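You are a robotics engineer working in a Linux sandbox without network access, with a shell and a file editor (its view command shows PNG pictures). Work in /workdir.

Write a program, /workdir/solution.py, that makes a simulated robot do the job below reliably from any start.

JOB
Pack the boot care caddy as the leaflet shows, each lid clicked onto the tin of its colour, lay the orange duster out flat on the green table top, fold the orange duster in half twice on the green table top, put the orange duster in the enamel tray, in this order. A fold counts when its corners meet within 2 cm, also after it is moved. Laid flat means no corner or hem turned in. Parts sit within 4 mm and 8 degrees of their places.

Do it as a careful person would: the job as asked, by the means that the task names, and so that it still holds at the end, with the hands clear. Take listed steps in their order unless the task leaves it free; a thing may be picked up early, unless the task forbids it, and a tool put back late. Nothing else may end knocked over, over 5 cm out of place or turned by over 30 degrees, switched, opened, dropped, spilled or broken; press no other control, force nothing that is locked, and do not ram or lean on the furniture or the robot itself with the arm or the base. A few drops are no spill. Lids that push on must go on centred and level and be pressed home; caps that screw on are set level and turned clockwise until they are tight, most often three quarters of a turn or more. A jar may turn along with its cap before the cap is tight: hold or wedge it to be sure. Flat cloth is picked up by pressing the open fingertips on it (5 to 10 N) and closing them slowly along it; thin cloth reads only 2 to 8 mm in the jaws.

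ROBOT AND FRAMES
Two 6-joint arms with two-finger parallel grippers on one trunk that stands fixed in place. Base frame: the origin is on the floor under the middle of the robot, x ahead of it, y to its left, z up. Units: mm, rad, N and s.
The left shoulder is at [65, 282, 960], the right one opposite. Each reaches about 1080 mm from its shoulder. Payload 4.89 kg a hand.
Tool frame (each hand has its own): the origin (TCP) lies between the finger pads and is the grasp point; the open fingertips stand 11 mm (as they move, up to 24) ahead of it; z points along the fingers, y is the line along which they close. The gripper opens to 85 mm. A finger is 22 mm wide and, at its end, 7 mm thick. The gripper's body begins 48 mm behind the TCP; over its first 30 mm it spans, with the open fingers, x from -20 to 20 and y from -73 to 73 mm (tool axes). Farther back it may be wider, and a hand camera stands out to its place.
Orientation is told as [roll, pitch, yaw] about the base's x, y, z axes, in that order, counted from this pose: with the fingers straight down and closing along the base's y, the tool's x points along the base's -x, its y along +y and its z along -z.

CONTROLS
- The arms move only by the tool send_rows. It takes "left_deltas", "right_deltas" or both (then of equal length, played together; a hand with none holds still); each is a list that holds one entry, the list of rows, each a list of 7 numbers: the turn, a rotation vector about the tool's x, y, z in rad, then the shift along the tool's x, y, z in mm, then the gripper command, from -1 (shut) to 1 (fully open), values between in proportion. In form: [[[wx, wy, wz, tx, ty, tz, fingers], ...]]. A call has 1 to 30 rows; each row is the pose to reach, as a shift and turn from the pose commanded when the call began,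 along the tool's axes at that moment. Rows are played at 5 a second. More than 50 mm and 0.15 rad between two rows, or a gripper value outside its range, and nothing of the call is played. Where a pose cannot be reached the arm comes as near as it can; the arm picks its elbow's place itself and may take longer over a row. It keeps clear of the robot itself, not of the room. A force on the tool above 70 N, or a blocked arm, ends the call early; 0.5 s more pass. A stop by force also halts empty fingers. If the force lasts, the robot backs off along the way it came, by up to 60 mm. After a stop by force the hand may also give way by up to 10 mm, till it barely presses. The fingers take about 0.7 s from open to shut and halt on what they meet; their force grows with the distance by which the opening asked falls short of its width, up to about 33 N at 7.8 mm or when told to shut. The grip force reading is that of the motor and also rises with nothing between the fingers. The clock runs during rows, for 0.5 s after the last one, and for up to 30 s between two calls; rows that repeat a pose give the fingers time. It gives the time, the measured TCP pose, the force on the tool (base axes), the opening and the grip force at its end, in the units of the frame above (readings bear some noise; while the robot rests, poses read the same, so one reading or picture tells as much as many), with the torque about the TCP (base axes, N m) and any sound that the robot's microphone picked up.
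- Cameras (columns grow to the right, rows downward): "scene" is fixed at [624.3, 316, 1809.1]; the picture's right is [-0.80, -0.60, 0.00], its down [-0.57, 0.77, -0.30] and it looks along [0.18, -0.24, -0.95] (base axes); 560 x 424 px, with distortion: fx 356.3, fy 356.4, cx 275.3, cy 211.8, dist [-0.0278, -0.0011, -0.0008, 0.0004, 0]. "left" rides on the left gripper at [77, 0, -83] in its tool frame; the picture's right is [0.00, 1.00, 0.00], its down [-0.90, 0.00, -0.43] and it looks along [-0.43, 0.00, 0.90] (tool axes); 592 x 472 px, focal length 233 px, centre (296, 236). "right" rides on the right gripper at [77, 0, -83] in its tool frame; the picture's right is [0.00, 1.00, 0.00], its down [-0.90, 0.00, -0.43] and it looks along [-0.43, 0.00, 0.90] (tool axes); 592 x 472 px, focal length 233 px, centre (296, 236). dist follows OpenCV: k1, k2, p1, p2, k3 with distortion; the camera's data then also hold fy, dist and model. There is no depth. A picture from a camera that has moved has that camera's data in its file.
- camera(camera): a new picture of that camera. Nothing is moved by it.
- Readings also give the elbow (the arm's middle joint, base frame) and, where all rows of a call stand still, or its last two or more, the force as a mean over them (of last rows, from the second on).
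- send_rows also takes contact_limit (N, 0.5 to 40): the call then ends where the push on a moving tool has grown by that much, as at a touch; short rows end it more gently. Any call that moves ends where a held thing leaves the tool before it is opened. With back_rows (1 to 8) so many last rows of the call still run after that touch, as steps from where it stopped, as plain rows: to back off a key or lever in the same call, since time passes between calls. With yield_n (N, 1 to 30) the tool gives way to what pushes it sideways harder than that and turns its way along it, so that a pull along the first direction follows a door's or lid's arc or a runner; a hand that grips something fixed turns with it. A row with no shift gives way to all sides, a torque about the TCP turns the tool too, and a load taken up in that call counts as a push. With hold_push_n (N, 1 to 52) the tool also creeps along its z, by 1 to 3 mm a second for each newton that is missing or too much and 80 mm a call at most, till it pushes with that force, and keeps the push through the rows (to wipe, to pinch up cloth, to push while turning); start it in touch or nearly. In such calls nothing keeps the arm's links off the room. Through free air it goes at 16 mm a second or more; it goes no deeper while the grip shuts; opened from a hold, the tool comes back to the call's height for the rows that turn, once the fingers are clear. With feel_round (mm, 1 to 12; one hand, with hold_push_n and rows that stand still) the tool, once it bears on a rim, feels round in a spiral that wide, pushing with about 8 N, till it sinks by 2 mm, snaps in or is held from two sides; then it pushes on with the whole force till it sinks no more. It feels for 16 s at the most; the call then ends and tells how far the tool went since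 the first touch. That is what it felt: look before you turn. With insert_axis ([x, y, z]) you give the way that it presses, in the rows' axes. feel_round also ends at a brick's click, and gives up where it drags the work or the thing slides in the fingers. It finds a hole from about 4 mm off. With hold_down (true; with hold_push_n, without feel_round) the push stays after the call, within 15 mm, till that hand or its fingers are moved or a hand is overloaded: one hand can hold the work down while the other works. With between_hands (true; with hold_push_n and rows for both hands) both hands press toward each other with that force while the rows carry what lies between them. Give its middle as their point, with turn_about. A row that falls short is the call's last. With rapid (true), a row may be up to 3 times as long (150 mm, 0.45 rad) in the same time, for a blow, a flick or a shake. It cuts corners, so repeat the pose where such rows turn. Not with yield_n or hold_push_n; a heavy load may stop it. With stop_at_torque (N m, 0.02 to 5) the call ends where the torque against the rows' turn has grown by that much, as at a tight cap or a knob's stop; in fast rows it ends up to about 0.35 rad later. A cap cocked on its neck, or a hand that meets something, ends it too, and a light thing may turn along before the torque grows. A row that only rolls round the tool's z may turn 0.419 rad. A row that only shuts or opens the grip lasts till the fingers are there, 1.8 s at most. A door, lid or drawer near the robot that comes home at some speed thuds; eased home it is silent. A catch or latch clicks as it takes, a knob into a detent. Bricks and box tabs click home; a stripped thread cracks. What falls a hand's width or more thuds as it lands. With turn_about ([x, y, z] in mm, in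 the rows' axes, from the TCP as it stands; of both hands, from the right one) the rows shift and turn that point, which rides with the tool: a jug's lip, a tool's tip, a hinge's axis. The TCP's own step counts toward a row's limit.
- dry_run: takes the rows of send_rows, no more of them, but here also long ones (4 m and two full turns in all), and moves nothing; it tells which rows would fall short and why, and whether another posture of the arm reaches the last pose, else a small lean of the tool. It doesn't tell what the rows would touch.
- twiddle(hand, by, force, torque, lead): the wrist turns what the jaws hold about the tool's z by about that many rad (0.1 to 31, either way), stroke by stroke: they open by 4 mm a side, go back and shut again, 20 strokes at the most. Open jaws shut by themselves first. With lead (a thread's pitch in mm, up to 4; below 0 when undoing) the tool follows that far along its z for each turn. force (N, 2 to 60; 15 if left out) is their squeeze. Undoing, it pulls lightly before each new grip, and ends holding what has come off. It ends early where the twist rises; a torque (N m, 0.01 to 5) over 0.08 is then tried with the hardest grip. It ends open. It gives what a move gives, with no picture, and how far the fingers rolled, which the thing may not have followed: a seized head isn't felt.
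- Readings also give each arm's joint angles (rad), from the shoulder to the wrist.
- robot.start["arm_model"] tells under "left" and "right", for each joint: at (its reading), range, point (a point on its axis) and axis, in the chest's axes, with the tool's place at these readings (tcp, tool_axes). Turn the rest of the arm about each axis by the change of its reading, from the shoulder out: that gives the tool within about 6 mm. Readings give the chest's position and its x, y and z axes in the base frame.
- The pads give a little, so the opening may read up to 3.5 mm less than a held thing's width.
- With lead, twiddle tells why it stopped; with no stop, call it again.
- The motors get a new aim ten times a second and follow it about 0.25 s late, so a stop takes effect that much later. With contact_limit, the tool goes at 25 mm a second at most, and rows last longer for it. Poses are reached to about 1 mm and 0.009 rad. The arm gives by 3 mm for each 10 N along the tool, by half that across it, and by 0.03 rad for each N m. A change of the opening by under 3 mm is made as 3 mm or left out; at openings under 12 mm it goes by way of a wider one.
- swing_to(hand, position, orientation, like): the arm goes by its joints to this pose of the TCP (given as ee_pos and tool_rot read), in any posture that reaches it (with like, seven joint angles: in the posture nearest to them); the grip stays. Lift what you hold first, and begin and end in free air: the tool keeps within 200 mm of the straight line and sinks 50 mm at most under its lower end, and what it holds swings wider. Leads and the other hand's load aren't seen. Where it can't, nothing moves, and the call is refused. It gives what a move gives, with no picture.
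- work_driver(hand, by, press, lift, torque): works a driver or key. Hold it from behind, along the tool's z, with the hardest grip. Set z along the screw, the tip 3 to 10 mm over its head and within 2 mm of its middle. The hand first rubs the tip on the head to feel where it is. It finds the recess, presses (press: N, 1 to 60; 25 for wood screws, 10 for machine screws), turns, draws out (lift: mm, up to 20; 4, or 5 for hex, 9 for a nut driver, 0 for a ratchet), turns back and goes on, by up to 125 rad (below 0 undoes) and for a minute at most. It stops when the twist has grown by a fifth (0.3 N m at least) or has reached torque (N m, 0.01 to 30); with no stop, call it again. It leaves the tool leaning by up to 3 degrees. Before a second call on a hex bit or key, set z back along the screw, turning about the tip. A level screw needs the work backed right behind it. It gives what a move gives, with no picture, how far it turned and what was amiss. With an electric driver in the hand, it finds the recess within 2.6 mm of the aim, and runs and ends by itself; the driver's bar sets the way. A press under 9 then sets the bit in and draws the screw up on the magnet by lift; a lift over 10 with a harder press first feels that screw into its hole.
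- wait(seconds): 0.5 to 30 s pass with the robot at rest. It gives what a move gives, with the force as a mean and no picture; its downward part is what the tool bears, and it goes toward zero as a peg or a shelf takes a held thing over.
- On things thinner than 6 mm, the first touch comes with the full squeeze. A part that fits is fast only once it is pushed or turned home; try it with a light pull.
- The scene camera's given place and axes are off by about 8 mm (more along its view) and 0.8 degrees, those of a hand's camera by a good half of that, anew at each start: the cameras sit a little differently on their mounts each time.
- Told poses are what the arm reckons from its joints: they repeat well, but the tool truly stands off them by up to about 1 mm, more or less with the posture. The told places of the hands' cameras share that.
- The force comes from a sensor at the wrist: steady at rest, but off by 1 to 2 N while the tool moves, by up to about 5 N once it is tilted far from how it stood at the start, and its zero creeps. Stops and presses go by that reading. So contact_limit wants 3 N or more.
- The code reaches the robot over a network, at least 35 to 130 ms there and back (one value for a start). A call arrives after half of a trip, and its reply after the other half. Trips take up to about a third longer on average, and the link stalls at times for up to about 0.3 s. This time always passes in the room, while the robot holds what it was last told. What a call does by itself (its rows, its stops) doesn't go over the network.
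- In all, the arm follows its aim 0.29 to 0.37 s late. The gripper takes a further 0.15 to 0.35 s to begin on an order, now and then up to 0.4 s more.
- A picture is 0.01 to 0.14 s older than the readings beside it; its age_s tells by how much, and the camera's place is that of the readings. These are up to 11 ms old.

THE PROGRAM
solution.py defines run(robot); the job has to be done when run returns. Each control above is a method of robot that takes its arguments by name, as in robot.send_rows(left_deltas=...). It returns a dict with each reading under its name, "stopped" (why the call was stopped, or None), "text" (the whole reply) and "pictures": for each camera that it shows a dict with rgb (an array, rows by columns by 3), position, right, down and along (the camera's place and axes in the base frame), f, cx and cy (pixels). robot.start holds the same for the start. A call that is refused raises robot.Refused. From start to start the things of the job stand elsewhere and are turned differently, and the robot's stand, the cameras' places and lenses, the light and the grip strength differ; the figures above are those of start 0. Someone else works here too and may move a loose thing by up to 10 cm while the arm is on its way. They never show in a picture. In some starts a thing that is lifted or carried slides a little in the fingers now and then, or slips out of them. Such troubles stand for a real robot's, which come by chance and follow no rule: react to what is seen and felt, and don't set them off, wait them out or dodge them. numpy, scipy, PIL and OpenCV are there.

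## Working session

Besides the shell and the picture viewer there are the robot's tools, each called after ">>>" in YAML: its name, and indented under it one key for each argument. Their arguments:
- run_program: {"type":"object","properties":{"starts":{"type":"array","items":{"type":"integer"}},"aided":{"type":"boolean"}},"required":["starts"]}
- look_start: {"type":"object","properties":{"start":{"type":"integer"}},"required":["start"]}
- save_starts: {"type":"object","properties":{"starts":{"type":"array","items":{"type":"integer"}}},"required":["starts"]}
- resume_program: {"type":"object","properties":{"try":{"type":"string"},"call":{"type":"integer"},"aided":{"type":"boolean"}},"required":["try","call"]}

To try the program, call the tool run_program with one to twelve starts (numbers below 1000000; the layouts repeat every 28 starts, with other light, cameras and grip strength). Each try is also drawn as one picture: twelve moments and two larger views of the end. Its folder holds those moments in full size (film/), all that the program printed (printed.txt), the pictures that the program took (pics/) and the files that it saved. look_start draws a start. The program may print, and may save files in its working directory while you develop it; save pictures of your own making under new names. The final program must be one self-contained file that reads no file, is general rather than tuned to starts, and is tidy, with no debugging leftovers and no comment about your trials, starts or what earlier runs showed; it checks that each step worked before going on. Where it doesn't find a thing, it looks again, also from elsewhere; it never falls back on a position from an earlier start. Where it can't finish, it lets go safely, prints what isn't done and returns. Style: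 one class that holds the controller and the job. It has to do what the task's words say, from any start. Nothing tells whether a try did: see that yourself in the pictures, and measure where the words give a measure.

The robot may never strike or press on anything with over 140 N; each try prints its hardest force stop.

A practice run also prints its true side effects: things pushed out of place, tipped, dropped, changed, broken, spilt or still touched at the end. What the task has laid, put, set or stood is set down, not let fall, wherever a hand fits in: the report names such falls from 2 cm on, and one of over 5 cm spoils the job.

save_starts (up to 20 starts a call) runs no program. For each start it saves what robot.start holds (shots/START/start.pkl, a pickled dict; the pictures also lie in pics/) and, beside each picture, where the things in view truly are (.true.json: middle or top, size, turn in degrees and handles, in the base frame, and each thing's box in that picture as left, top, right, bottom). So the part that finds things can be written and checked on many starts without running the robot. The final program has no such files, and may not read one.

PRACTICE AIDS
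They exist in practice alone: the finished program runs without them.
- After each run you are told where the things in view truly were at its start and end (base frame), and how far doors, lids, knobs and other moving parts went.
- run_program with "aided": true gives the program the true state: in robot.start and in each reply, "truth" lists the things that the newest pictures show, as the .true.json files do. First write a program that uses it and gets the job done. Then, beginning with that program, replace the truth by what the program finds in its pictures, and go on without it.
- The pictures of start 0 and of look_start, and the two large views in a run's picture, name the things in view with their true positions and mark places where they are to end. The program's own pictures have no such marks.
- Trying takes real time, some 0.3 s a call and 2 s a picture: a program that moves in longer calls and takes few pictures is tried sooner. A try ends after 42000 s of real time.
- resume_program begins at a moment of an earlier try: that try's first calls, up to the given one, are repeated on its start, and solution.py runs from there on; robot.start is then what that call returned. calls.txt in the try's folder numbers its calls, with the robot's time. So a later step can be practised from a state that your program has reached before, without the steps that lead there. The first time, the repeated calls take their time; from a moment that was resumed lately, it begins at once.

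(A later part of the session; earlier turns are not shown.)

```bash
cd /workdir; ls; wc -l src/*; sed -n 1,440p src/f_cloth.py
```

```text
__pycache__
build.sh
dev
mont.py
pics
runs
shots
solution.py
src
src_ctx11
src_ctx12
src_ctx13
src_ctx14
start0
v
   234 src/a_head.py
   205 src/b_motion.py
   260 src/c_vision.py
   162 src/d_survey.py
   267 src/e_caddy.py
   205 src/e_fallen.py
  1027 src/f_cloth.py
    19 src/y_run.py
   125 src/z_debug.py
  2504 total

    # ---------------------------------------------------------------- seeing the duster and the tray

    def orange(self, view, places, level):
        """Where a view shows the duster's colour or its pale sheen, the caddy apart, and where it shows anything."""
        tone, shown = self.plan_view(view, places, TABLE + level)
        step, orange = places[1, 0, 0] - places[0, 0, 0], self.likeness(tone, "cloth") > 0.5
        sheen = (self.likeness(tone, "sheen") > 0.5) & (places @ self.table.axes[:2, 1] > self.table.low[1])
        orange = (shown & ndimage.binary_dilation(orange, iterations=int(12 / step), mask=sheen)).astype(np.uint8)
        margin = 4 if view.camera in self.calibrated else 14
        for name, (position, axes) in self.things.items():
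            half_x, half_y, height = np.add(SIZE[shape_of(name)], margin)
            box = position + np.array(list(itertools.product((-half_x, half_x), (-half_y, half_y), (0, height)))) @ axes.T
            shadow = view.eye + (box - view.eye) * (TABLE + level - view.eye[2]) / (box - view.eye)[:, 2:]
            if name != TRAY:
                hull = cv2.convexHull(((shadow[:, 1::-1] - places[0, 0, ::-1]) / step).astype(np.int32))
                cv2.fillConvexPoly(orange, hull, 0)
        return cv2.medianBlur(orange, 3), shown

    def silhouette(self, view, centre, level=2.0):
        """The outline of the duster as a view shows it, counter-clockwise, with a point every millimetre."""
        places = self.grid(centre, 340, 1)
        orange, shown = self.orange(view, places, level)
        local = (places @ self.table.axes[:2, :2])
        orange *= np.all((local > self.table.low - 25) & (local < self.table.high), -1)
        contours, _ = cv2.findContours(orange, cv2.RETR_EXTERNAL, cv2.CHAIN_APPROX_NONE)
        contour = max(contours, key=cv2.contourArea, default=None)
        if contour is None or cv2.contourArea(contour) < 10000:
            return None
        contour = contour[:, 0, ::-1]
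        cut = ndimage.binary_dilation(np.pad(~shown[1:-1, 1:-1], 1, constant_values=True), iterations=3)
        rim = ndimage.gaussian_filter1d(places[0, 0] + contour, 1.5, axis=0, mode="wrap")
        area = cv2.contourArea(rim.astype(np.float32), oriented=True)
        rim = np.concatenate([rim, rim[:1]])[::int(np.sign(area))]
        walked = np.concatenate([[0], np.cumsum(np.linalg.norm(np.diff(rim, axis=0), axis=1))])
        rim = np.stack([np.interp(np.arange(int(walked[-1])), walked, rim[:, k]) for k in (0, 1)], 1)
        moments = cv2.moments(rim.astype(np.float32))
        return SimpleNamespace(rim=rim, area=abs(area), cut=cut[tuple(contour.T)].sum() > 8, view=view,
                               centre=np.array([moments["m10"], moments["m01"]]) / moments["m00"])

    def spot_duster(self, views):
        """Where the views show the largest patch of the duster's colour on the table."""
        places = self.grid((700, 0), 900, 5)
        local = places @ self.table.axes[:2, :2]
        inside = np.all((local > self.table.low) & (local < self.table.high - 20), -1)
        patches = []
        for view in views:
            labels, count = ndimage.label(self.orange(view, places, 15)[0] * inside)
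            patches += [places[labels == label + 1] for label in range(count)]
        largest = max(patches, key=len, default=[])
        return largest.mean(0) if len(largest) > 250 else None

    def see_duster(self):
        """Looks at the duster from above until all of it is in the picture, searching the table if need be."""
        spots = self.table_spots()[::3]
        for attempt in range(8):
            if self.duster is None:
                spot = spots[attempt % len(spots)]
                hand = "left" if spot[1] > -100 else "right"
                self.park(OTHER[hand])
                self.duster = self.spot_duster([self.look_at(hand, spot, 420, opening=85), self.look("scene")])
                continue
            hand = self.packer if np.linalg.norm(self.duster - self.shoulder(self.packer)[:2]) < 995 else OTHER[self.packer]
            target = at(self.duster + 25 * unit(self.shoulder(hand)[:2] - self.duster), TABLE)
            self.park(OTHER[hand])
            seen = self.silhouette(self.look_at(hand, target, 340 + 25 * min(attempt, 3), opening=85), target)
            self.dbg_cloth(seen)  #DBG
            self.duster = seen and seen.centre
            if seen and (not seen.cut or attempt > 2):
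                return seen
        raise RuntimeError("the duster is not to be seen")

    def fit_tray(self, view, pose):
        """Fits the tray to a view, allowing for a camera that sits higher or lower than it is told."""
        fit = self.fit(view, TRAY, pose, self.level_freedoms("tray", 10), slight=[(0, 0, 25, 0, 0, 0)])
        self.dbg_tray(fit)  #DBG
        if fit and fit.support > 0.6 and fit.shown > 0.7 and abs(fit.pose[0][2] - TABLE) < 20:
            fit.pose = at(fit.pose[0], TABLE), fit.pose[1]
            return fit

    def see_tray(self, views):
        """Finds the tray, going to look at the likeliest places of it in the views.
        A camera that sees it for the first time is calibrated on it."""
        guesses = [guess for view in views for guess in self.guess_blocks(view, TRAY, (700, 0), 700)
                   if self.on_table(guess[1], -60)]
        places = [self.things[TRAY][0]] if TRAY in self.things else []
        places += [guess[1] for guess in sorted(guesses, key=lambda guess: -guess[0])[:3]]
        for place in places + self.table_spots()[::2]:
            for _ in range(2):
                hand = "left" if place[1] > 0 else "right"
                self.park(OTHER[hand])
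                view = self.look_at(hand, place, 340, opening=85)
                guesses = [guess for guess in self.guess_blocks(view, TRAY, place, 330) if self.on_table(guess[1], -60)]
                if not guesses:
                    break
                score, place, yaw = guesses[0]
                fits = [self.fit_tray(view, (place, spin(yaw + quarter))) for quarter in (0, np.pi / 2)]
                fit = min(filter(None, fits), key=lambda fit: fit.error, default=None)
                if score > 0.5 and fit:
                    if hand not in self.calibrated:
                        fits = [fit] + [self.fit_tray(self.look_at(hand, place, 280, twist), fit.pose) for twist in (-1.3, 1.3)]
                        self.calibrate(hand, [(TRAY, fit) for fit in fits if fit])
                        self.aim(view)
                        fit = self.fit_tray(view, fit.pose) or fit
                    self.things[TRAY] = fit.pose
                    return view
        raise RuntimeError("the tray is not to be seen")

    def outside_tray(self, places):
        """How far places lie outside the tray's rim."""
        position, axes = self.things[TRAY]
        return (abs((places - position[:2]) @ axes[:2, :2]) - SIZE["tray"][:2]).max(-1)

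    @staticmethod
    def corner(rim, index):
        """The tip of the outline near a point of it, and the directions of the edges after and before."""
        lines = []
        for way in (1, -1):
            points = rim[(index + way * np.arange(8, 45)) % len(rim)]
            direction = np.linalg.svd(points - points.mean(0))[2][0]
            lines.append((points.mean(0), direction * np.sign(direction @ (points[-1] - points[0]))))
        (first, after), (second, before) = lines
        tip = first + after * np.linalg.lstsq(np.stack([after, -before], 1), second - first, rcond=None)[0][0]
        blunt = np.linalg.norm(rim - tip, axis=1).min()
        angle = (heading(before) - heading(after)) % (2 * np.pi)
        return SimpleNamespace(tip=tip if blunt < 6 else rim[index], index=index, blunt=blunt, angle=angle,
                               inward=toward(heading(after) + angle / 2))

    def outermost(self, seen, direction):
        return self.corner(seen.rim, np.argmax(seen.rim @ direction)).tip

    def corners(self, rim):
        """The outline's corners, in their order."""
        ahead, behind = np.roll(rim, -18, 0) - rim, rim - np.roll(rim, 18, 0)
        bend = wrap(heading(ahead.T) - heading(behind.T))
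        sharpest = (bend == ndimage.maximum_filter1d(bend, 45, mode="wrap")) & (bend > 0.6)
        found = [self.corner(rim, index) for index in np.flatnonzero(sharpest)]
        return [corner for corner in found if corner.angle < 2.3 and depth_in(rim, corner.tip + 55 * corner.inward) > 12]

    # ---------------------------------------------------------------- choosing where to work

    def find_edge(self, views):
        """Measures the line of the table's front edge closely."""
        table = self.table
        places = (np.arange(table.low[0], table.high[0], 6)[:, None, None] * table.axes[:2, 0]
                  + (table.low[1] + np.arange(-30, 30, 0.5))[:, None] * table.axes[:2, 1])
        points = []
        for view in views:
            tone, shown = self.plan_view(view, places, TABLE)
            green = self.likeness(tone, "table") > 0.5
            change = np.linalg.norm(ndimage.gaussian_filter1d(tone, 3, axis=1, order=1), axis=-1)
            clean = shown.all(1) & green[:, -20:].all(1) & ~green[:, :20].any(1) & (self.likeness(tone, "cloth") < 0.5).all(1)
            points += list(places[clean, change[clean].argmax(1)])
        self.P('edge points', len(points), table.low[1], np.degrees(heading(table.axes[:, 1])))  #DBG
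        if len(points) > 30:
            along, point = cv2.fitLine(np.float32(points), cv2.DIST_L1, 0, 0.01, 0.001).reshape(2, 2)
            table.axes = spin(heading(along * np.sign(along @ table.axes[:2, 0])))
            table.low[1] = point @ table.axes[:2, 1]
            self.P('edge', table.low[1], np.degrees(heading(table.axes[:, 1])), np.percentile(points @ table.axes[:2, 1], (10, 30, 70, 90)))  #DBG

    def map_ground(self, views):
        """Maps how far each place is from the end of the bare table, and from things that stand on it."""
        places = self.grid((700, 0), 900, 4)
        bare = ndimage.binary_closing(self.bare_table(views, places), iterations=3)
        for name in (CADDY, TRAY):
            position, axes = self.things[name]
            bare &= distance_to(shape_of(name), (np.dstack([places, 0 * bare + TABLE + 9]) - position) @ axes) > 0
        local = places @ self.table.axes[:2, :2]
        self.table.low[1] = np.percentile(local[bare][:, 1], 0.4)
        clear = bare | (local[..., 1] < self.table.low[1] + 12) & (local[..., 1] > self.table.low[1] - 200)
        self.ground = places, *(4 * (ndimage.distance_transform_edt(free) - ndimage.distance_transform_edt(~free))
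                                for free in (bare, clear))

    def leeway(self, points):
        """For each set of points, how far it stays from the end of the bare table, and from things."""
        places, *layers = self.ground
        spots = np.moveaxis(points - places[0, 0], -1, 0) / 4
        return [ndimage.map_coordinates(layer, spots, order=1, mode="nearest").min(-1) for layer in layers]

    def site(self, lying, passing, hands, facing):
        """The best origin and heading for a lay, whose points must lie on the bare table or pass clear of things
        or be reached by a hand. It should head so far round from straight away from the robot."""
        places, bare, _ = self.ground
        origins = places[(bare > 30) & (np.linalg.norm(places, axis=-1) < 1050)][::3]
        best = None
        for yaw in heading(self.table.axes[:, 0]) + np.radians(np.arange(0, 360, 5)):
            askew = abs(wrap(yaw - facing - heading(origins.T)))
            near, askew = origins[askew < 0.8], askew[askew < 0.8]
            if not len(near):
                continue

            def placed(points):
                return near[:, None] + np.array(points) @ spin(yaw)[:2, :2].T

            cost = 25 * askew ** 2
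            for room, enough in ((self.leeway(placed(passing))[1], 20), (self.leeway(placed(lying))[0], 30)):
                cost += 0.5 * np.maximum(enough - room, 0) + 3 * np.maximum(10 - room, 0)
            for hand, points in hands.items():
                far = np.linalg.norm(placed(points) - self.shoulder(hand)[:2], axis=-1)
                cost += (np.maximum(abs(far - 620) - 180, 0) ** 2).sum(1) / 1200
            if best is None or cost.min() < best[0]:
                best = cost.min(), near[cost.argmin()], toward(yaw)
        self.P('site', best[0], best[1], np.degrees(heading(best[2])))  #DBG
        return best[1:]

    def make_room(self):
        """Pushes the caddy back by a little, and square to the table's edge, with the sides of both fingers."""
        hand, (position, axes), back = self.packer, self.things[CADDY], self.table.axes[:, 1]
        depth = min(40 - 16 * abs(axes[:, 0] @ back), self.table.back - 105 - position @ back)
        goal = position + (depth - 58 - 10) * back + 13 * UP
        start = goal - (depth + 12 + 60 * abs(axes[:, 0] @ back)) * back
        stance = heading(back), 0.35 * np.cross(back, UP)
        self.sweep({hand: (start + 130 * UP, *stance)}, {hand: (start + 20 * UP, *stance)}, opening=85, settle=1)
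        self.sweep({hand: (start - 14 * UP + 14 * 0.35 * back, *stance)}, {hand: (goal - 14 * UP + 14 * 0.35 * back, *stance)},
                   contact_limit=25)
        self.dbg2('pushed')  #DBG
        self.sweep({hand: (goal - 25 * back, *stance)}, {hand: (goal - 40 * back + 110 * UP, *stance)})
        self.things[CADDY] = position + depth * back, self.table.axes * ((1, 1, 1) if axes[:, 1] @ back > 0 else (-1, -1, 1))
        self.things.update({name: self.seat(name) for name in self.packed})
        view = self.look_at(hand, self.things[CADDY][0], 260, opening=85)
        self.see_caddy(view, {name: self.seat(name) for name in self.packed})

    def choose_bench(self):
        """Chooses the place on the table where the duster is to be laid out; tells how much room it leaves."""
        back, half = self.table.axes[:, 1], SHEET / 2
        middle = 0.6 * self.things[CADDY][0] + 0.4 * self.things[TRAY][0]
        middle += back * (self.table.low[1] + 190 - middle @ back)
        views = [self.look_at(self.packer, middle, 420, twist, opening=85) for twist in (-0.9, 0.9)]
        self.map_ground(views)
        self.find_edge(views)
        ahead, aside = self.table.axes[:2, 1], -self.table.axes[:2, 0]
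        edges = self.table.low[1] * ahead + np.arange(-900, 900, 4)[:, None] * aside
        room = self.leeway(edges[:, None] + patch((35, SHEET + 7), (-half, half)) @ (ahead, aside))[0]
        cost = 0.5 * np.maximum(30 - room, 0) + 3 * np.maximum(10 - room, 0)
        for (hand, side), along in itertools.product(SIDE.items(), (0, 270)):
            far = np.linalg.norm(edges + along * ahead + side * 120 * aside - self.shoulder(hand)[:2], axis=-1)
            cost += np.maximum(abs(far - 620) - 180, 0) ** 2 / 1200
        edge, room = edges[cost.argmin()], room[cost.argmin()]
        centre = edge + (half + np.clip(room + 4, 1, 7)) * ahead
        self.bench = SimpleNamespace(edge=edge, centre=centre, ahead=ahead, aside=aside,
                                     facing=snap(heading(centre), heading(ahead)))
        self.P('bench', edge, cost.min(), room)  #DBG
        return room

    def prepare_bench(self):
        """Finds the tray and the duster, and clears a place to work."""
        self.park(self.packer)
        views = [self.look("scene")]
        views.append(self.see_tray(views))
        self.duster = self.spot_duster(views)
        self.park(OTHER[self.packer])
        if self.choose_bench() < 14:
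            self.make_room()
            self.choose_bench()

    # ---------------------------------------------------------------- handling cloth

    def tip(self, hand):
        """Where a hand's fingertips are when they are shut."""
        position, axes = self.pose(hand)
        return position + fingertip(0) * axes[:, 2]

    def leaned(self, hand, tip, axes):
        """The tool's pose with its shut fingertips at a place, leaning outward as far as the arm needs."""
        outward = np.cross(unit((tip - self.shoulder(hand)) * (1, 1, 0)), UP)
        lean, change = 0.0, 1.2
        for _ in range(10):
            tool = turn(lean * outward) @ axes
            pose = tip - fingertip(0) * tool[:, 2], tool
            short = self.posture(hand, pose)[0] > 806
            if not short and lean == 0:
                break
            change /= 2
            lean += change if short else -change
        return pose

    def sweep(self, *stations, step=35.0, opening=None, settle=0, **options):
        """Leads the fingertips of one hand or both through stations: {hand: (place, yaw, lean)}."""
        now = {}
        for hand in stations[0]:
            lean, yaw = split(self.pose(hand)[1])
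            place, goal = stations[0][hand][:2]
            likely = self.posture(hand, self.pose(hand))[2] - self.posture(hand, (place, tool_axes(goal)))[2]
            now[hand] = self.tip(hand), goal - likely - wrap(goal - yaw - likely), lean
        dense = {hand: [] for hand in now}
        for start, goal in zip((now,) + stations, stations):
            for hand, share in itertools.product(now, np.linspace(0, 1, 240)):
                tip, yaw, lean = (a + share * (b - a) for a, b in zip(start[hand], goal[hand]))
                dense[hand].append(self.leaned(hand, tip, turn(lean) @ tool_axes(yaw)))
        effort = np.max([[max(np.linalg.norm(b[0] - a[0]) / step, np.linalg.norm(b[1] - a[1]) / 0.17)
                          for a, b in zip(poses, poses[1:])] for poses in dense.values()], 0).cumsum()
        picks = 1 + np.searchsorted(effort, np.linspace(0, effort[-1], int(effort[-1]) + 2)[1:] - 1e-9)
        picks = np.concatenate([picks, np.full(settle, picks[-1])])
        return self.play({hand: [(*poses[pick], self.opening[hand] if opening is None else float(opening))
                                 for pick in picks] for hand, poses in dense.items()}, **options)

    def stances(self, hand, place, inward, swing, opening):
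        """The ways in which a hand can stand with its fingers in a row along a direction and turn by swing afterwards."""
        ways = []
        for flip, pitch in itertools.product((-1, 1), np.radians(np.arange(-40, 41, 5))):
            yaw = heading(inward) + flip * np.pi / 2
            axes = tool_axes(yaw, pitch)
            tip = at(place + 7 * np.clip(6 * pitch, -1, 1) * toward(yaw), TABLE + 11 * abs(np.sin(pitch)))
            pose = tip - fingertip(0) * axes[:, 2], axes
            rolls = [self.posture(hand, (pose[0], tool_axes(yaw + share * swing)))[2] for share in (0, 0.5, 1)]
            room = self.room(pose, opening, self.things)
            if self.reaches(hand, pose, 6) and max(np.abs(rolls)) < 2.6 and np.ptp(rolls) < abs(swing) + 0.1 and room > 0:
                cost = 40 * abs(pitch) + max(np.abs(rolls)) + 2 * max(8 - room, 0)
                ways.append(SimpleNamespace(cost=cost, tip=tip, pose=pose, yaw=yaw, flip=flip, pitch=pitch))
        return sorted(ways, key=lambda way: way.cost)

    def touch_down(self, spots, opening, force, clear=20.0, later=()):
        """Presses the fingertips of one hand or both on cloth, standing so that the later moves of both are possible.
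        A spot is the place between the fingers, the direction of their row, and how far the hand is to turn afterwards.
        Gives the stances taken."""
        best = None
        for ways in itertools.product(*(self.stances(hand, *spot, opening) for hand, spot in spots.items())):
            cost = sum(way.cost for way in ways)
            if best is None or cost < best[0]:
                stages = [{hand: compose(move, way.pose) for hand, way in zip(spots, ways)}
                          for move in ((np.zeros(3), np.eye(3)), *later)]
                gap = min(map(self.gap, stages))
                reach = max(self.posture(*item)[0] for poses in stages for item in poses.items())
                cost += 0.4 * max(45 - gap, 0) + 2 * max(reach - 803, 0)
                if gap > 20 and (best is None or cost < best[0]):
                    best = cost, dict(zip(spots, ways))
        self.dbg_spots(spots, best)  #DBG
        if best is None:
            raise RuntimeError("the hands cannot get at the duster")

        def above(height):
            return {hand: (way.tip + height * UP, way.yaw, split(way.pose[1])[0]) for hand, way in best[1].items()}

        for hand in sorted(spots, key=lambda hand: np.linalg.norm(self.tip(hand)[:2] - spots[hand][0])):
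            self.sweep({hand: above(135)[hand]}, step=45, opening=opening)
        self.sweep(above(clear), settle=1)
        self.sweep(above(2), contact_limit=6)
        self.play({hand: [(*self.pose(hand), opening)] * 4 for hand in spots}, hold_push_n=min(force, 6))
        return best[1]

    def rise(self, hands):
        self.play({hand: [(*self.within_reach(hand, raised(self.pose(hand), rise)), self.opening[hand])
                          for rise in (10, 25, 50, 85, 125)] for hand in hands})

    def pinch(self, hand, place, inward, opening, drift, swing=0.0, twist=0.0, force=6.0, clear=20.0):
        """Pinches cloth with the fingers' row twisted so far from a direction. While they close, the hand drifts
        by a share of their way: at a half, the inner finger stays where it is. If it catches nothing, it rises again."""
        way = self.touch_down({hand: (place, toward(heading(inward) + twist), swing)}, opening, force, clear)[hand]
        self.dbg2('pressed')  #DBG
        drift = drift * at(inward, 0)
        if self.gap({hand: (way.pose[0] + opening * drift, way.pose[1])}) < 16:
            drift = np.zeros(3)
        for _ in range(6):
            opening, (position, axes) = min(opening, self.width(hand)), self.pose(hand)
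            widths = [*np.arange(opening, 2.5, -4.0)[1:], 0, 0, 0]
            if not self.play({hand: [(position + (opening - width) * drift, axes, width) for width in widths]}, hold_push_n=force):
                break
        self.dbg2('pinched')  #DBG
        self.pinched[hand] = way.flip * np.pi / 2 + twist
        if not 1.4 < self.width(hand) < 25:
            self.play({hand: [(*raised(self.pose(hand), 8), 0.0)]})
            self.let_go([hand])
        return hand in self.pinched

    def check_grip(self):
        if any(self.width(hand) < 0.7 for hand in self.pinched):
            raise RuntimeError("the duster is not in the fingers")

    def inward(self, hand):
        """The heading from a pinching hand into the cloth."""
        return split(self.pose(hand)[1])[1] - self.pinched[hand]

    def let_go(self, hands):
        self.play({hand: [(*self.pose(hand), opening) for opening in (15.0, 30.0, 40.0, 40.0, 40.0)] for hand in hands})
        for hand in hands:
            del self.pinched[hand]
        self.rise(hands)

    def carry(self, *stations, **options):
        """Leads the pinching hands through stations: {hand: (place, heading of the pinch)}. They turn as far
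        as the wrists allow, and two hands lean away from each other as far as the arms need."""
        yaws, full = {hand: split(self.pose(hand)[1])[1] for hand in stations[0]}, []
        neutral = {}
        for hand, yaw in yaws.items():
            _, bearing, roll, _ = self.posture(hand, (self.tip(hand), tool_axes(yaw)))
            neutral[hand] = yaw + roll - bearing
        for station in stations:
            for hand, (place, inward) in station.items():
                middle = neutral[hand] + self.posture(hand, (place, DOWNWARD))[1]
                yaws[hand] = np.clip(yaws[hand] + wrap(inward + self.pinched[hand] - yaws[hand]), middle - 2.7, middle + 2.7)
            leans = dict.fromkeys(station, np.zeros(3))
            for lean in np.arange(0, 0.6, 0.06) if len(station) == 2 else ():
                apart = heading(station["left"][0] - station["right"][0])
                leans = {hand: pointing(apart, -side * lean) for hand, side in SIDE.items()}
                if self.gap({hand: self.leaned(hand, station[hand][0], turn(leans[hand]) @ tool_axes(yaws[hand]))
                             for hand in SIDE}) > 30:
                    break
            full.append({hand: (place, yaws[hand], leans[hand]) for hand, (place, _) in station.items()})
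        stopped = self.sweep(*full, **options)
        self.check_grip()
        if stopped and "contact_limit" not in options:
            raise RuntimeError(stopped)
        return stopped

    def span(self):
        return (self.tip("left") - self.tip("right"))[:2] if len(self.pinched) == 2 else np.zeros(2)

    def hang(self, place, height, across, inwards):
        """Lifts the duster so high and takes it to a place, with the line from the right hand to the left one
        heading across, and the pinches on these headings."""
        hands, span = list(self.pinched), self.span()
        middle, half = np.mean([self.tip(hand)[:2] for hand in hands], 0), np.linalg.norm(span) / 2
        swing = wrap(across - heading(span)) if half else 0.0
        before = {hand: self.inward(hand) for hand in hands}
        turns = {hand: swing + (wrap(inwards[hand] - swing - before[hand]) if hand in inwards else 0) for hand in hands}

        def station(share, level):
            return {hand: (at(middle + share * (place - middle) + SIDE[hand] * half * toward(heading(span) + share * swing),
                              TABLE + level), before[hand] + share * turns[hand]) for hand in hands}

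        self.carry(station(0, 100), step=20)
        self.carry(*[station(share, height) for share in np.linspace(0, 1, 5)], settle=2)

    def lay(self, origin, direction, course, slack=0.0):
        """Leads the hanging duster along a course of distances from an origin and heights over the table."""
        span = self.span() - slack * unit(self.span())
        self.carry(*[{hand: (at(origin + along * direction + SIDE[hand] * span / 2, TABLE + height), self.inward(hand))
                      for hand in self.pinched} for along, height in course], step=25, settle=1)
        self.dbg2('laid')  #DBG

    def glide(self, places, pivot, course, force=5.0, apart=0.0):
        """Slides and turns the duster under the shut fingertips of both hands, which press on these places and
        draw apart by so much. The course lists where the pivot goes and how far the duster has turned by then."""
        across = heading(places["left"] - places["right"])
        moves = [(at(goal, 0) - spin(swing) @ at(pivot, 0), spin(swing)) for goal, swing in [(pivot, 0.0)] + course[-2:]]
        spots = {}
        for hand, place in places.items():
            outward = max((place + ((shift - self.shoulder(hand)) @ axes)[:2] for shift, axes in moves), key=np.linalg.norm)
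            spots[hand] = place, toward((heading(outward) if np.linalg.norm(outward) > 900 else across) + np.pi / 2), course[-1][1]
        self.touch_down(spots, 0.0, force, later=moves[1:])
```

```bash
cd /workdir; sed -n 440,780p src/f_cloth.py
```

```text
        self.touch_down(spots, 0.0, force, later=moves[1:])
        steps = [(pivot, 0.0)]
        for goal, swing in course + course[-1:]:
            start, turned = steps[-1]
            count = int(max(np.linalg.norm(goal - start) / 15, abs(swing - turned) / 0.1, apart / 10)) + 1
            steps += [(start + share * (goal - start), turned + share * (swing - turned))
                      for share in np.arange(1, count + 1) / count]
        tracks = {}
        for hand, side in SIDE.items():
            position, axes = self.pose(hand)
            pivots = pivot - side * apart / 2 * np.outer(ramp(np.arange(1, len(steps)), 0, 0.75 * len(steps)), toward(across))
            tracks[hand] = [(at(place, 0) + spin(swing) @ (position - at(origin, 0)), spin(swing) @ axes, 0.0)
                            for (place, swing), origin in zip(steps[1:], pivots)]
        try:
            self.play(tracks, hold_push_n=force)
            self.dbg2('glided')  #DBG
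            self.duster = course[-1][0]
        finally:
            self.rise(places)

    # ---------------------------------------------------------------- opening the duster out

    def handholds(self, hand, seen, attempt):
        """Places to pinch the duster, with the direction of the fingers' row: a third of the way along
        a hem where a corner lies open, else at the tips of the heap."""
        corners = sorted(self.corners(seen.rim), key=lambda corner: np.linalg.norm(corner.tip - self.bench.edge))
        holds = []
        for corner, way in itertools.product(corners, (1, -1)) if attempt % 3 else ():
            hem = seen.rim[(corner.index + way * np.arange(120)) % len(seen.rim)] - corner.tip
            inward = way * toward(heading(hem[-1]) + np.pi / 2)
            if abs(corner.angle - np.pi / 2) < 0.25 and abs(hem @ inward).max() < 7:
                holds.append((corner.tip + 95 * unit(hem[-1]) + 22 * inward, unit(hem[-1]), 0.0))
        holds += [(corner.tip + 42 * corner.inward, corner.inward, 0.5) for corner in corners if self.outside_tray(corner.tip) > 20]
        holds.append((seen.centre, self.bench.aside, 0.0))
        return [hold for hold in holds
                if self.stances(hand, *hold[:2], 0.0, 46) and (hold[0] - self.bench.edge) @ self.bench.ahead > 30]

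    def steady_tray(self, hand, seen, place):
        """Holds the tray down where the duster may have caught on its rim, if that leaves the other hand
        room at a place; tells whether it does."""
        tray = self.things[TRAY][0]
        outward = unit((tray - self.shoulder(hand))[:2])
        spot, stance = tray[:2] - 25 * outward, (heading(outward), pointing(heading(outward), 0.55))
        poses = {hand: self.leaned(hand, at(spot, TABLE), turn(stance[1]) @ tool_axes(stance[0]))}
        gap = min(self.gap({**poses, OTHER[hand]: self.leaned(OTHER[hand], at(place, TABLE + height), DOWNWARD)})
                  for height in (0, 160))
        self.P('steady', self.outside_tray(seen.rim).min(), gap)  #DBG
        if self.outside_tray(seen.rim).min() > 15 or gap < 35 or np.linalg.norm(tray - self.shoulder(hand)) > 1110 or self.misses:
            return False
        self.sweep({OTHER[hand]: (at(place + 40 * unit(place - spot), TABLE + 160), 0.0, np.zeros(3))}, step=45)
        self.sweep({hand: (at(spot - 50 * outward, TABLE + 146), *stance)}, {hand: (at(spot, TABLE + 26), *stance)},
                   opening=0, step=45, settle=1)
        self.sweep({hand: (at(spot, TABLE + 6), *stance)}, contact_limit=5)
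        for force in (7, 30):
            self.press(hand, force, 3, hold_down=True)
        return True

    def lift_heap(self, seen, attempt):
        """Pinches the heaped duster and draws it up clear of the table; gives the hand."""
        hand = min(SIDE, key=lambda hand: np.linalg.norm(seen.centre - self.shoulder(hand)[:2]))
        self.park(OTHER[hand])
        holds = self.handholds(hand, seen, attempt)
        if not holds:
            raise RuntimeError("the hands cannot get at the duster")
        place, along, drift = holds[attempt // 2 % len(holds)]
        steadied = self.steady_tray(OTHER[hand], seen, place)
        if not self.pinch(hand, place, along, 46, drift, clear=45):
            raise RuntimeError("the duster was not caught")
        place = self.tip(hand)
        self.carry({hand: (at(place, TABLE + 170), self.inward(hand))}, step=18)
        self.carry({hand: (at(place, TABLE + 400), self.inward(hand))})
        if steadied:
            self.move(OTHER[hand], raised(self.pose(OTHER[hand]), 60))
        self.park(OTHER[hand])
        return hand

    def trail(self, end, direction, length):
        """Drags out on the table a duster that hangs by up to length, until the hands are at the end."""
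        self.lay(end, direction, [(-length - 70, length + 15), (10 - length, length - 35), (-20, 22), (0, 12)])
        self.duster = end - direction * length / 2

    def give_way(self, hand, place):
        """Leans a pinching hand so that the other one has room over a place."""
        tip, yaw = self.tip(hand), split(self.pose(hand)[1])[1]

        def worth(lean):
            pose = self.leaned(hand, tip, turn(lean) @ tool_axes(yaw))
            gap = min(self.gap({hand: pose, OTHER[hand]: self.leaned(OTHER[hand], at(place, TABLE + height), DOWNWARD)})
                      for height in (0, 135))
            free = self.room(pose, 0, self.things) > 5 and self.gap({hand: pose}) > 15
            return free, min(gap, 110) - 20 * np.linalg.norm(lean)

        lean = max((pointing(angle, size) for angle in np.arange(8) * np.pi / 4 for size in (0, 0.25, 0.5)), key=worth)
        self.P('give way', lean * 10, worth(lean), worth(0 * lean))  #DBG
        self.sweep({hand: (tip, yaw, lean)})

    def pinch_trailing(self, hand, expected, drags, swing):
        """With the other hand still holding, finds the corner that trails farthest behind the places from which
        the duster was dragged, and pinches it: lightly at first, for one layer, then harder and the other way across.
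        Tells whether it did: a duster that already lies well open is left alone."""
        self.give_way(OTHER[hand], expected)
        seen = self.silhouette(self.look_at(hand, at(expected, TABLE), 300, opening=85), expected)
        self.dbg_cloth(seen)  #DBG
        if seen is None:
            raise RuntimeError("the duster's corner is not to be seen")
        if seen.area > 0.62 * SHEET ** 2:
            return False
        lags = np.linalg.norm(seen.rim[:, None] - drags, axis=-1)
        corner = self.corner(seen.rim, np.argmax(lags.sum(1) + 3 * np.minimum(lags[:, 0], 150)))
        if np.linalg.norm(corner.tip - expected) > 50:
            self.give_way(OTHER[hand], corner.tip + 40 * corner.inward)
        for twist, opening, force in ((0, 40, 3.5), (0, 48, 6.0), (np.pi / 2, 48, 6.0), (0, 72, 6.0)):
            if self.pinch(hand, corner.tip + (18 + opening / 2) * corner.inward, corner.inward, opening,
                          0.0 if twist else 0.5, swing, twist, force):
                return True
        raise RuntimeError("the duster's corner was not caught")

    def take_hem(self, seen, attempt):
        """Gets two neighbouring corners of the heaped duster into the hands, unless it opens out on the way.
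        Dragged from any point, it trails a corner; dragged from that corner and that point, it trails the next.
        This goes on while a hand holds several layers."""
        older = self.lift_heap(seen, attempt)
        end, direction = self.site(patch((-340, -200), (-50, 50)), patch((-440, 30), (-100, 100)),
                                   {older: [(0, 0), (-400, 0)], OTHER[older]: [(-280, 0)]}, SIDE[older] * 1.3)
        self.carry({older: (at(end - 420 * direction, TABLE + 390), self.inward(older))}, settle=2)
        self.trail(end, direction, 350)
        if not self.pinch_trailing(OTHER[older], end - 280 * direction, [end], 0.0):
            return False
        for lap in range(4):
            side = SIDE[older]
            direction = self.bench.facing - (0.6 if lap else 0.4) * side
            end = self.bench.centre + 80 * toward(direction)
            self.hang(end - 315 * toward(direction), 285, direction + np.pi / 2, {})
            self.trail(end, toward(direction), 245)
            drags = [self.tip(OTHER[older])[:2], self.tip(older)[:2]]
            self.let_go([older])
            if not self.pinch_trailing(older, drags[0] - 230 * toward(direction - 0.5 * side), drags, -0.5 * side):
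                return False
            older = OTHER[older]
            if self.width(older) < 2.9 and self.width(OTHER[older]) < (2.9 if lap < 2 else 3.7):
                break
        return True

    def spread(self):
        """Stretches the duster between two neighbouring corners and lays it out toward the robot."""
        forward, leftward = toward(self.bench.facing), toward(self.bench.facing + np.pi / 2)
        place, length = self.bench.centre + 118 * forward, SHEET - 50
        self.hang(place, length + 45, heading(leftward), {hand: heading(-side * leftward) for hand, side in SIDE.items()})
        self.carry({hand: (at(place + side * 115 * leftward, TABLE + length + 45), self.inward(hand))
                    for hand, side in SIDE.items()}, contact_limit=4)
        self.dbg2('taut')  #DBG
        self.lay(place, forward, [(0, length + 12), (-90, length - 45), (-220, 22)], slack=6)
        self.let_go(list(SIDE))
        self.duster = self.bench.centre

    # ---------------------------------------------------------------- smoothing the duster

    def frame(self, seen):
        """The rectangle round the outline that is square to its straight stretches: its axes nearest to the bench's,
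        its sides and how much of it the duster fills."""
        chords = heading((np.roll(seen.rim, -15, 0) - np.roll(seen.rim, 15, 0)).T)
        yaws = heading(self.bench.ahead) + np.radians(np.arange(-45, 45, 0.5))
        yaw = yaws[np.exp(12 * np.cos(4 * (chords - yaws[:, None]))).sum(1).argmax()]
        axes = spin(yaw)[:2, :2]
        low, high = (seen.rim @ axes).min(0), (seen.rim @ axes).max(0)
        depth, width = high - low
        return SimpleNamespace(yaw=yaw, ahead=axes[:, 0], aside=axes[:, 1], centre=axes @ (low + high) / 2,
                               depth=depth, width=width, fill=seen.area / depth / width)

    @staticmethod
    def tips(seen, yaw):
        """The outermost points along the diagonals of a duster that lies square to a heading, counter-clockwise
        from the one to the right of that heading, and whether the outline is pointed there."""
        tips, pointed = [], []
        for angle in yaw + np.arange(-1, 6, 2) * np.pi / 4:
            out, beside = (seen.rim @ spin(angle)[:2, :2]).T
            tips.append(seen.rim[out.argmax()])
            pointed.append(np.ptp(beside[out > out.max() - 5]) < 31)
        return np.array(tips), pointed

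    def hem(self, seen, facing):
        """The side of the duster that faces this way: its ends, whether it lies open from corner to corner, how much
        it lacks, where the duster's middle would be without that lack, and how likely it is turned over on top."""
        axes = spin(facing)[:2, :2]
        low, high = np.percentile(seen.rim @ axes, (7, 93), axis=0)
        points = np.linspace((low[0] + SHEET, low[1]), (low[0] + SHEET, high[1]), 25) @ axes.T
        lack = np.array([max(-depth_in(seen.rim, point), 0) for point in points])
        places = self.grid(seen.centre, 200, 2)
        out, along = np.moveaxis(places @ axes, -1, 0)
        depth = np.interp(along, (points @ axes)[:, 1], lack)
        inside = cv2.fillPoly(np.zeros(out.shape, np.uint8), [((seen.rim - places[0, 0])[:, ::-1] / 2).astype(np.int32)], 1)
        band = ndimage.binary_erosion(inside, iterations=5) & (depth > 0.3 * lack.max()) & (low[0] + SHEET - out < 2 * depth + 25)
        shading = ndimage.gaussian_gradient_magnitude(self.plan_view(seen.view, places, TABLE + 2)[0][..., 2], 0.7) / 2
        tips, pointed = self.tips(seen, facing)
        length = np.linalg.norm(tips[0] - tips[1])
        return SimpleNamespace(facing=facing, ends=tips[:2], length=length, open=all(pointed[:2]) and length > 0.9 * SHEET,
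                               flaw=np.ptp(lack) + lack.mean(), middle=points.mean(0) - SHEET / 2 * toward(facing),
                               on_top=ramp(np.percentile(np.append(shading[band], 0), 96), 0.025, 0.05))

    @staticmethod
    def on_cloth(seen, place):
        """A place, drawn toward the duster's middle until it lies well within the outline."""
        return next((spot for spot in np.linspace(place, seen.centre, 30) if depth_in(seen.rim, spot) > 22), seen.centre)

    @staticmethod
    def slack(seen, places):
        """How far two hands that press on the open duster may draw apart before it is taut between them."""
        row = heading(places["left"] - places["right"])
        along, beside = ((seen.rim - places["right"]) @ spin(row)[:2, :2]).T
        width = np.ptp(along[abs(beside) < 5])
        return np.clip(SHEET + 2 - width, 0, 25) if width > 0.6 * SHEET else 0.0

    def turn_round(self, seen, middle, swing, force=5.0):
        """Turns the duster about a middle where it has room for that, and takes that middle to the bench's."""
        bench = self.bench
        spots = bench.centre + patch((-66, 0), (-90, 90)) @ (bench.ahead, bench.aside)
        swept = np.concatenate([(seen.rim[::10] - middle) @ spin(-share * swing)[:2, :2] for share in np.linspace(0, 1, 9)])
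        bare, clear = self.leeway(spots[:, None] + swept)
        row = toward(bench.facing + np.pi / 2 - swing / 2)
        places = {hand: self.on_cloth(seen, seen.centre + side * 105 * row) for hand, side in SIDE.items()}
        nearest = min((place - middle) @ spin(-share * swing)[:2, :2] @ bench.ahead for place in places.values() for share in (0, 1))
        spot = spots[np.argmin(np.maximum(12 - clear, 0) + 0.05 * np.maximum(-bare, 0)
                               + 0.1 * np.linalg.norm(spots - bench.centre, axis=1)
                               + 5 * np.maximum(18 - nearest - (spots - bench.edge) @ bench.ahead, 0))]
        self.P('detour', spot - bench.centre)  #DBG
        self.glide(places, middle, [(spot, 0.0), (spot, swing), (bench.centre, swing)], force)
        self.tried = [(facing + swing, method) for facing, method in self.tried]

    def draw_in(self, seen, frame, hem, wiping=False):
        """Slides the duster to the middle of the bench by its far side."""
        edge, ahead = self.bench.edge, self.bench.ahead
        places = {hand: self.on_cloth(seen, hem.middle + 85 * frame.ahead + side * (frame.width / 2 - 40) * frame.aside)
                  for hand, side in SIDE.items()}
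        swing = wrap(heading(ahead) - frame.yaw)
        out = edge + (25 - min((place - hem.middle) @ frame.ahead for place in places.values())) * ahead
        self.glide(places, hem.middle, [(out, swing)] * 2 * wiping + [(self.bench.centre, swing)], apart=self.slack(seen, places))

    def wipe(self, seen, frame, hem):
        """Slides most of the duster out over the table's edge and back, which unrolls what is tucked under it."""
        self.draw_in(seen, frame, hem, wiping=True)

    def turn_over(self, seen, frame, hem):
        """Lets the duster hang out from the ends of its near side and drags it back over the table's edge,
        upside down, which unrolls what was turned over on top."""
        bench, row, middle = self.bench, hem.ends[0] - hem.ends[1], hem.ends.mean(0)
        places = {hand: self.on_cloth(seen, middle + 60 * frame.ahead + side * 0.37 * row) for hand, side in SIDE.items()}
        self.glide(places, middle, [(bench.edge - 26 * bench.ahead, wrap(heading(bench.aside) - heading(row)))],
                   apart=self.slack(seen, places) * hem.open)
        self.duster = bench.centre - 40 * bench.ahead
        places, toes = self.raise_hem(self.see_duster(), 1, 6)
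        self.lead(places, toes, (-38, 60, 0.1), (10, 28, 0), (185, 16, 0), (236, 12, -0.35), step=22, settle=1)
        self.dbg_peek(toes, 'flipped')  #DBG
        self.pinched.clear()
        self.lead(places, toes, (238, 12, -0.35), opening=14, settle=3)
        self.lead(places, toes, (262, 14, -0.2), (274, 40, 0), step=9)
        self.lead(places, toes, (240, 140, 0), opening=60)

    def was_tried(self, facing, method):
        return any(method == used and abs(wrap(facing - faced)) < 0.8 for faced, used in self.tried)

    def remedies(self, seen):
        """The ways of working on the duster's flaws that have not been tried since it last grew:
        their promise, the side to turn to the robot, and the method."""
        hems = [self.hem(seen, facing) for facing in self.frame(seen).yaw + np.arange(4) * np.pi / 2]
        for index, hem in enumerate(hems):
            self.P(' side', round(np.degrees(wrap(hem.facing))), round(hem.flaw, 1), round(hem.on_top, 1), round(hem.length), hem.open)  #DBG
            if hem.flaw > 5 and not self.was_tried(hem.facing, self.wipe):
                yield hem.flaw * (1 - 0.4 * hem.on_top) * (0.3 if hem.open else 1), hem, self.wipe
            if hem.length > 0.65 * SHEET and sum(method == self.turn_over for _, method in self.tried) < 3:
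                flaw = max(share * hems[index - step].flaw * (0.6 + 0.6 * hems[index - step].on_top)
                           for step, share in ((1, 0.7), (2, 1), (3, 0.7)))
                yield flaw * (1 if hem.open else 0.3 * (hem.length / SHEET) ** 4), hem, self.turn_over

    def smooth(self, seen):
        """Applies the most promising remedy; tells whether one was left."""
        near = heading(-self.bench.ahead)
        if seen.area > self.largest + 0.015 * SHEET ** 2:
            self.largest, self.tried = seen.area, self.tried[-1:]
        ways = list(self.remedies(seen))
        if not ways:
            return False
        _, hem, method = max(ways, key=lambda way: way[0] / (1 + 0.3 * abs(wrap(near - way[1].facing))))
        self.tried = [way for way in self.tried if method == self.wipe or way[1] == method] + [(hem.facing, method)]
        for _ in range(3):
            swing = wrap(near - hem.facing)
            middle = hem.middle if method == self.wipe else self.hem(seen, hem.facing + np.pi).middle
            self.P('SMOOTH', method.__name__, round(np.degrees(wrap(hem.facing))), 'swing', round(np.degrees(swing)), self.bench.centre - hem.middle)  #DBG
            if abs(swing) < 0.35 and np.linalg.norm(self.bench.centre - middle) < 90:
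                method(seen, self.frame(seen), hem)
                break
            swing = np.clip(swing, -1.7, 1.7)
            self.turn_round(seen, middle, swing)
            seen = self.see_duster()
            if self.lies_flat(seen):
                break
            hem = self.hem(seen, snap(hem.facing + swing, self.frame(seen).yaw))
        return True

    def lies_flat(self, seen):
        """Tells whether the duster shows its full size and four pointed corners."""
        tips, pointed = self.tips(seen, self.frame(seen).yaw)
        side, diagonal = (np.linalg.norm(tips - np.roll(tips, step, 0), axis=1).min() for step in (1, 2))
        return all(pointed) and seen.area > 0.95 * SHEET ** 2 and side > 0.93 * SHEET and diagonal > 1.333 * SHEET

    def tauten(self, seen):
        """Draws the pleats out of the shortest hem of a duster whose corners all lie open; tells whether it did."""
        tips, pointed = self.tips(seen, self.frame(seen).yaw)
        ends = min(zip(tips, np.roll(tips, 1, 0)), key=lambda ends: np.linalg.norm(ends[0] - ends[1]))
        spots = sorted((end + 50 * unit(seen.centre - end) for end in ends), key=heading)
        places, middle = dict(zip(("right", "left"), spots)), np.mean(spots, 0)
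        facing = heading(middle - seen.centre)
        if (not all(pointed) or seen.area < 0.93 * SHEET ** 2 or self.was_tried(facing, self.tauten)
                or min((spots - self.bench.edge) @ self.bench.ahead) < 20):
            return False
        self.tried.append((facing, self.tauten))
        self.P('SMOOTH', 'tauten', round(np.degrees(facing)), 'swing', round(self.slack(seen, places)))  #DBG
        self.glide(places, middle, [(middle, 0.0)], 4.0, self.slack(seen, places) + 3)
        self.duster = seen.centre
        return True

    def square_up(self, seen):
        frame = self.frame(seen)
        self.turn_round(seen, frame.centre, wrap(heading(self.bench.ahead) - frame.yaw))

    def flatten(self, seen):
        frame, heaped = self.frame(seen), seen.area < (0.38 if len(self.tried) < 2 else 0.56) * SHEET ** 2
        if self.lies_flat(seen):
            self.square_up(seen)
        elif not heaped and self.misses < 3 and np.sum((seen.rim - self.bench.edge) @ self.bench.ahead < 0) > 120:
            self.draw_in(seen, frame, self.hem(seen, frame.yaw + np.pi))
        elif heaped or not (self.tauten(seen) or self.smooth(seen)):
            self.largest, self.tried = 0.0, []
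            if self.take_hem(seen, next(self.lifts)):
                self.spread()

    # ---------------------------------------------------------------- folding

    def present(self, seen, length, jut):
        """Slides the duster, which is about so long, until its near side juts out evenly over the table's edge.
        Gives how it is seen then, and its length."""
        bench, frame = self.bench, self.frame(seen)
```

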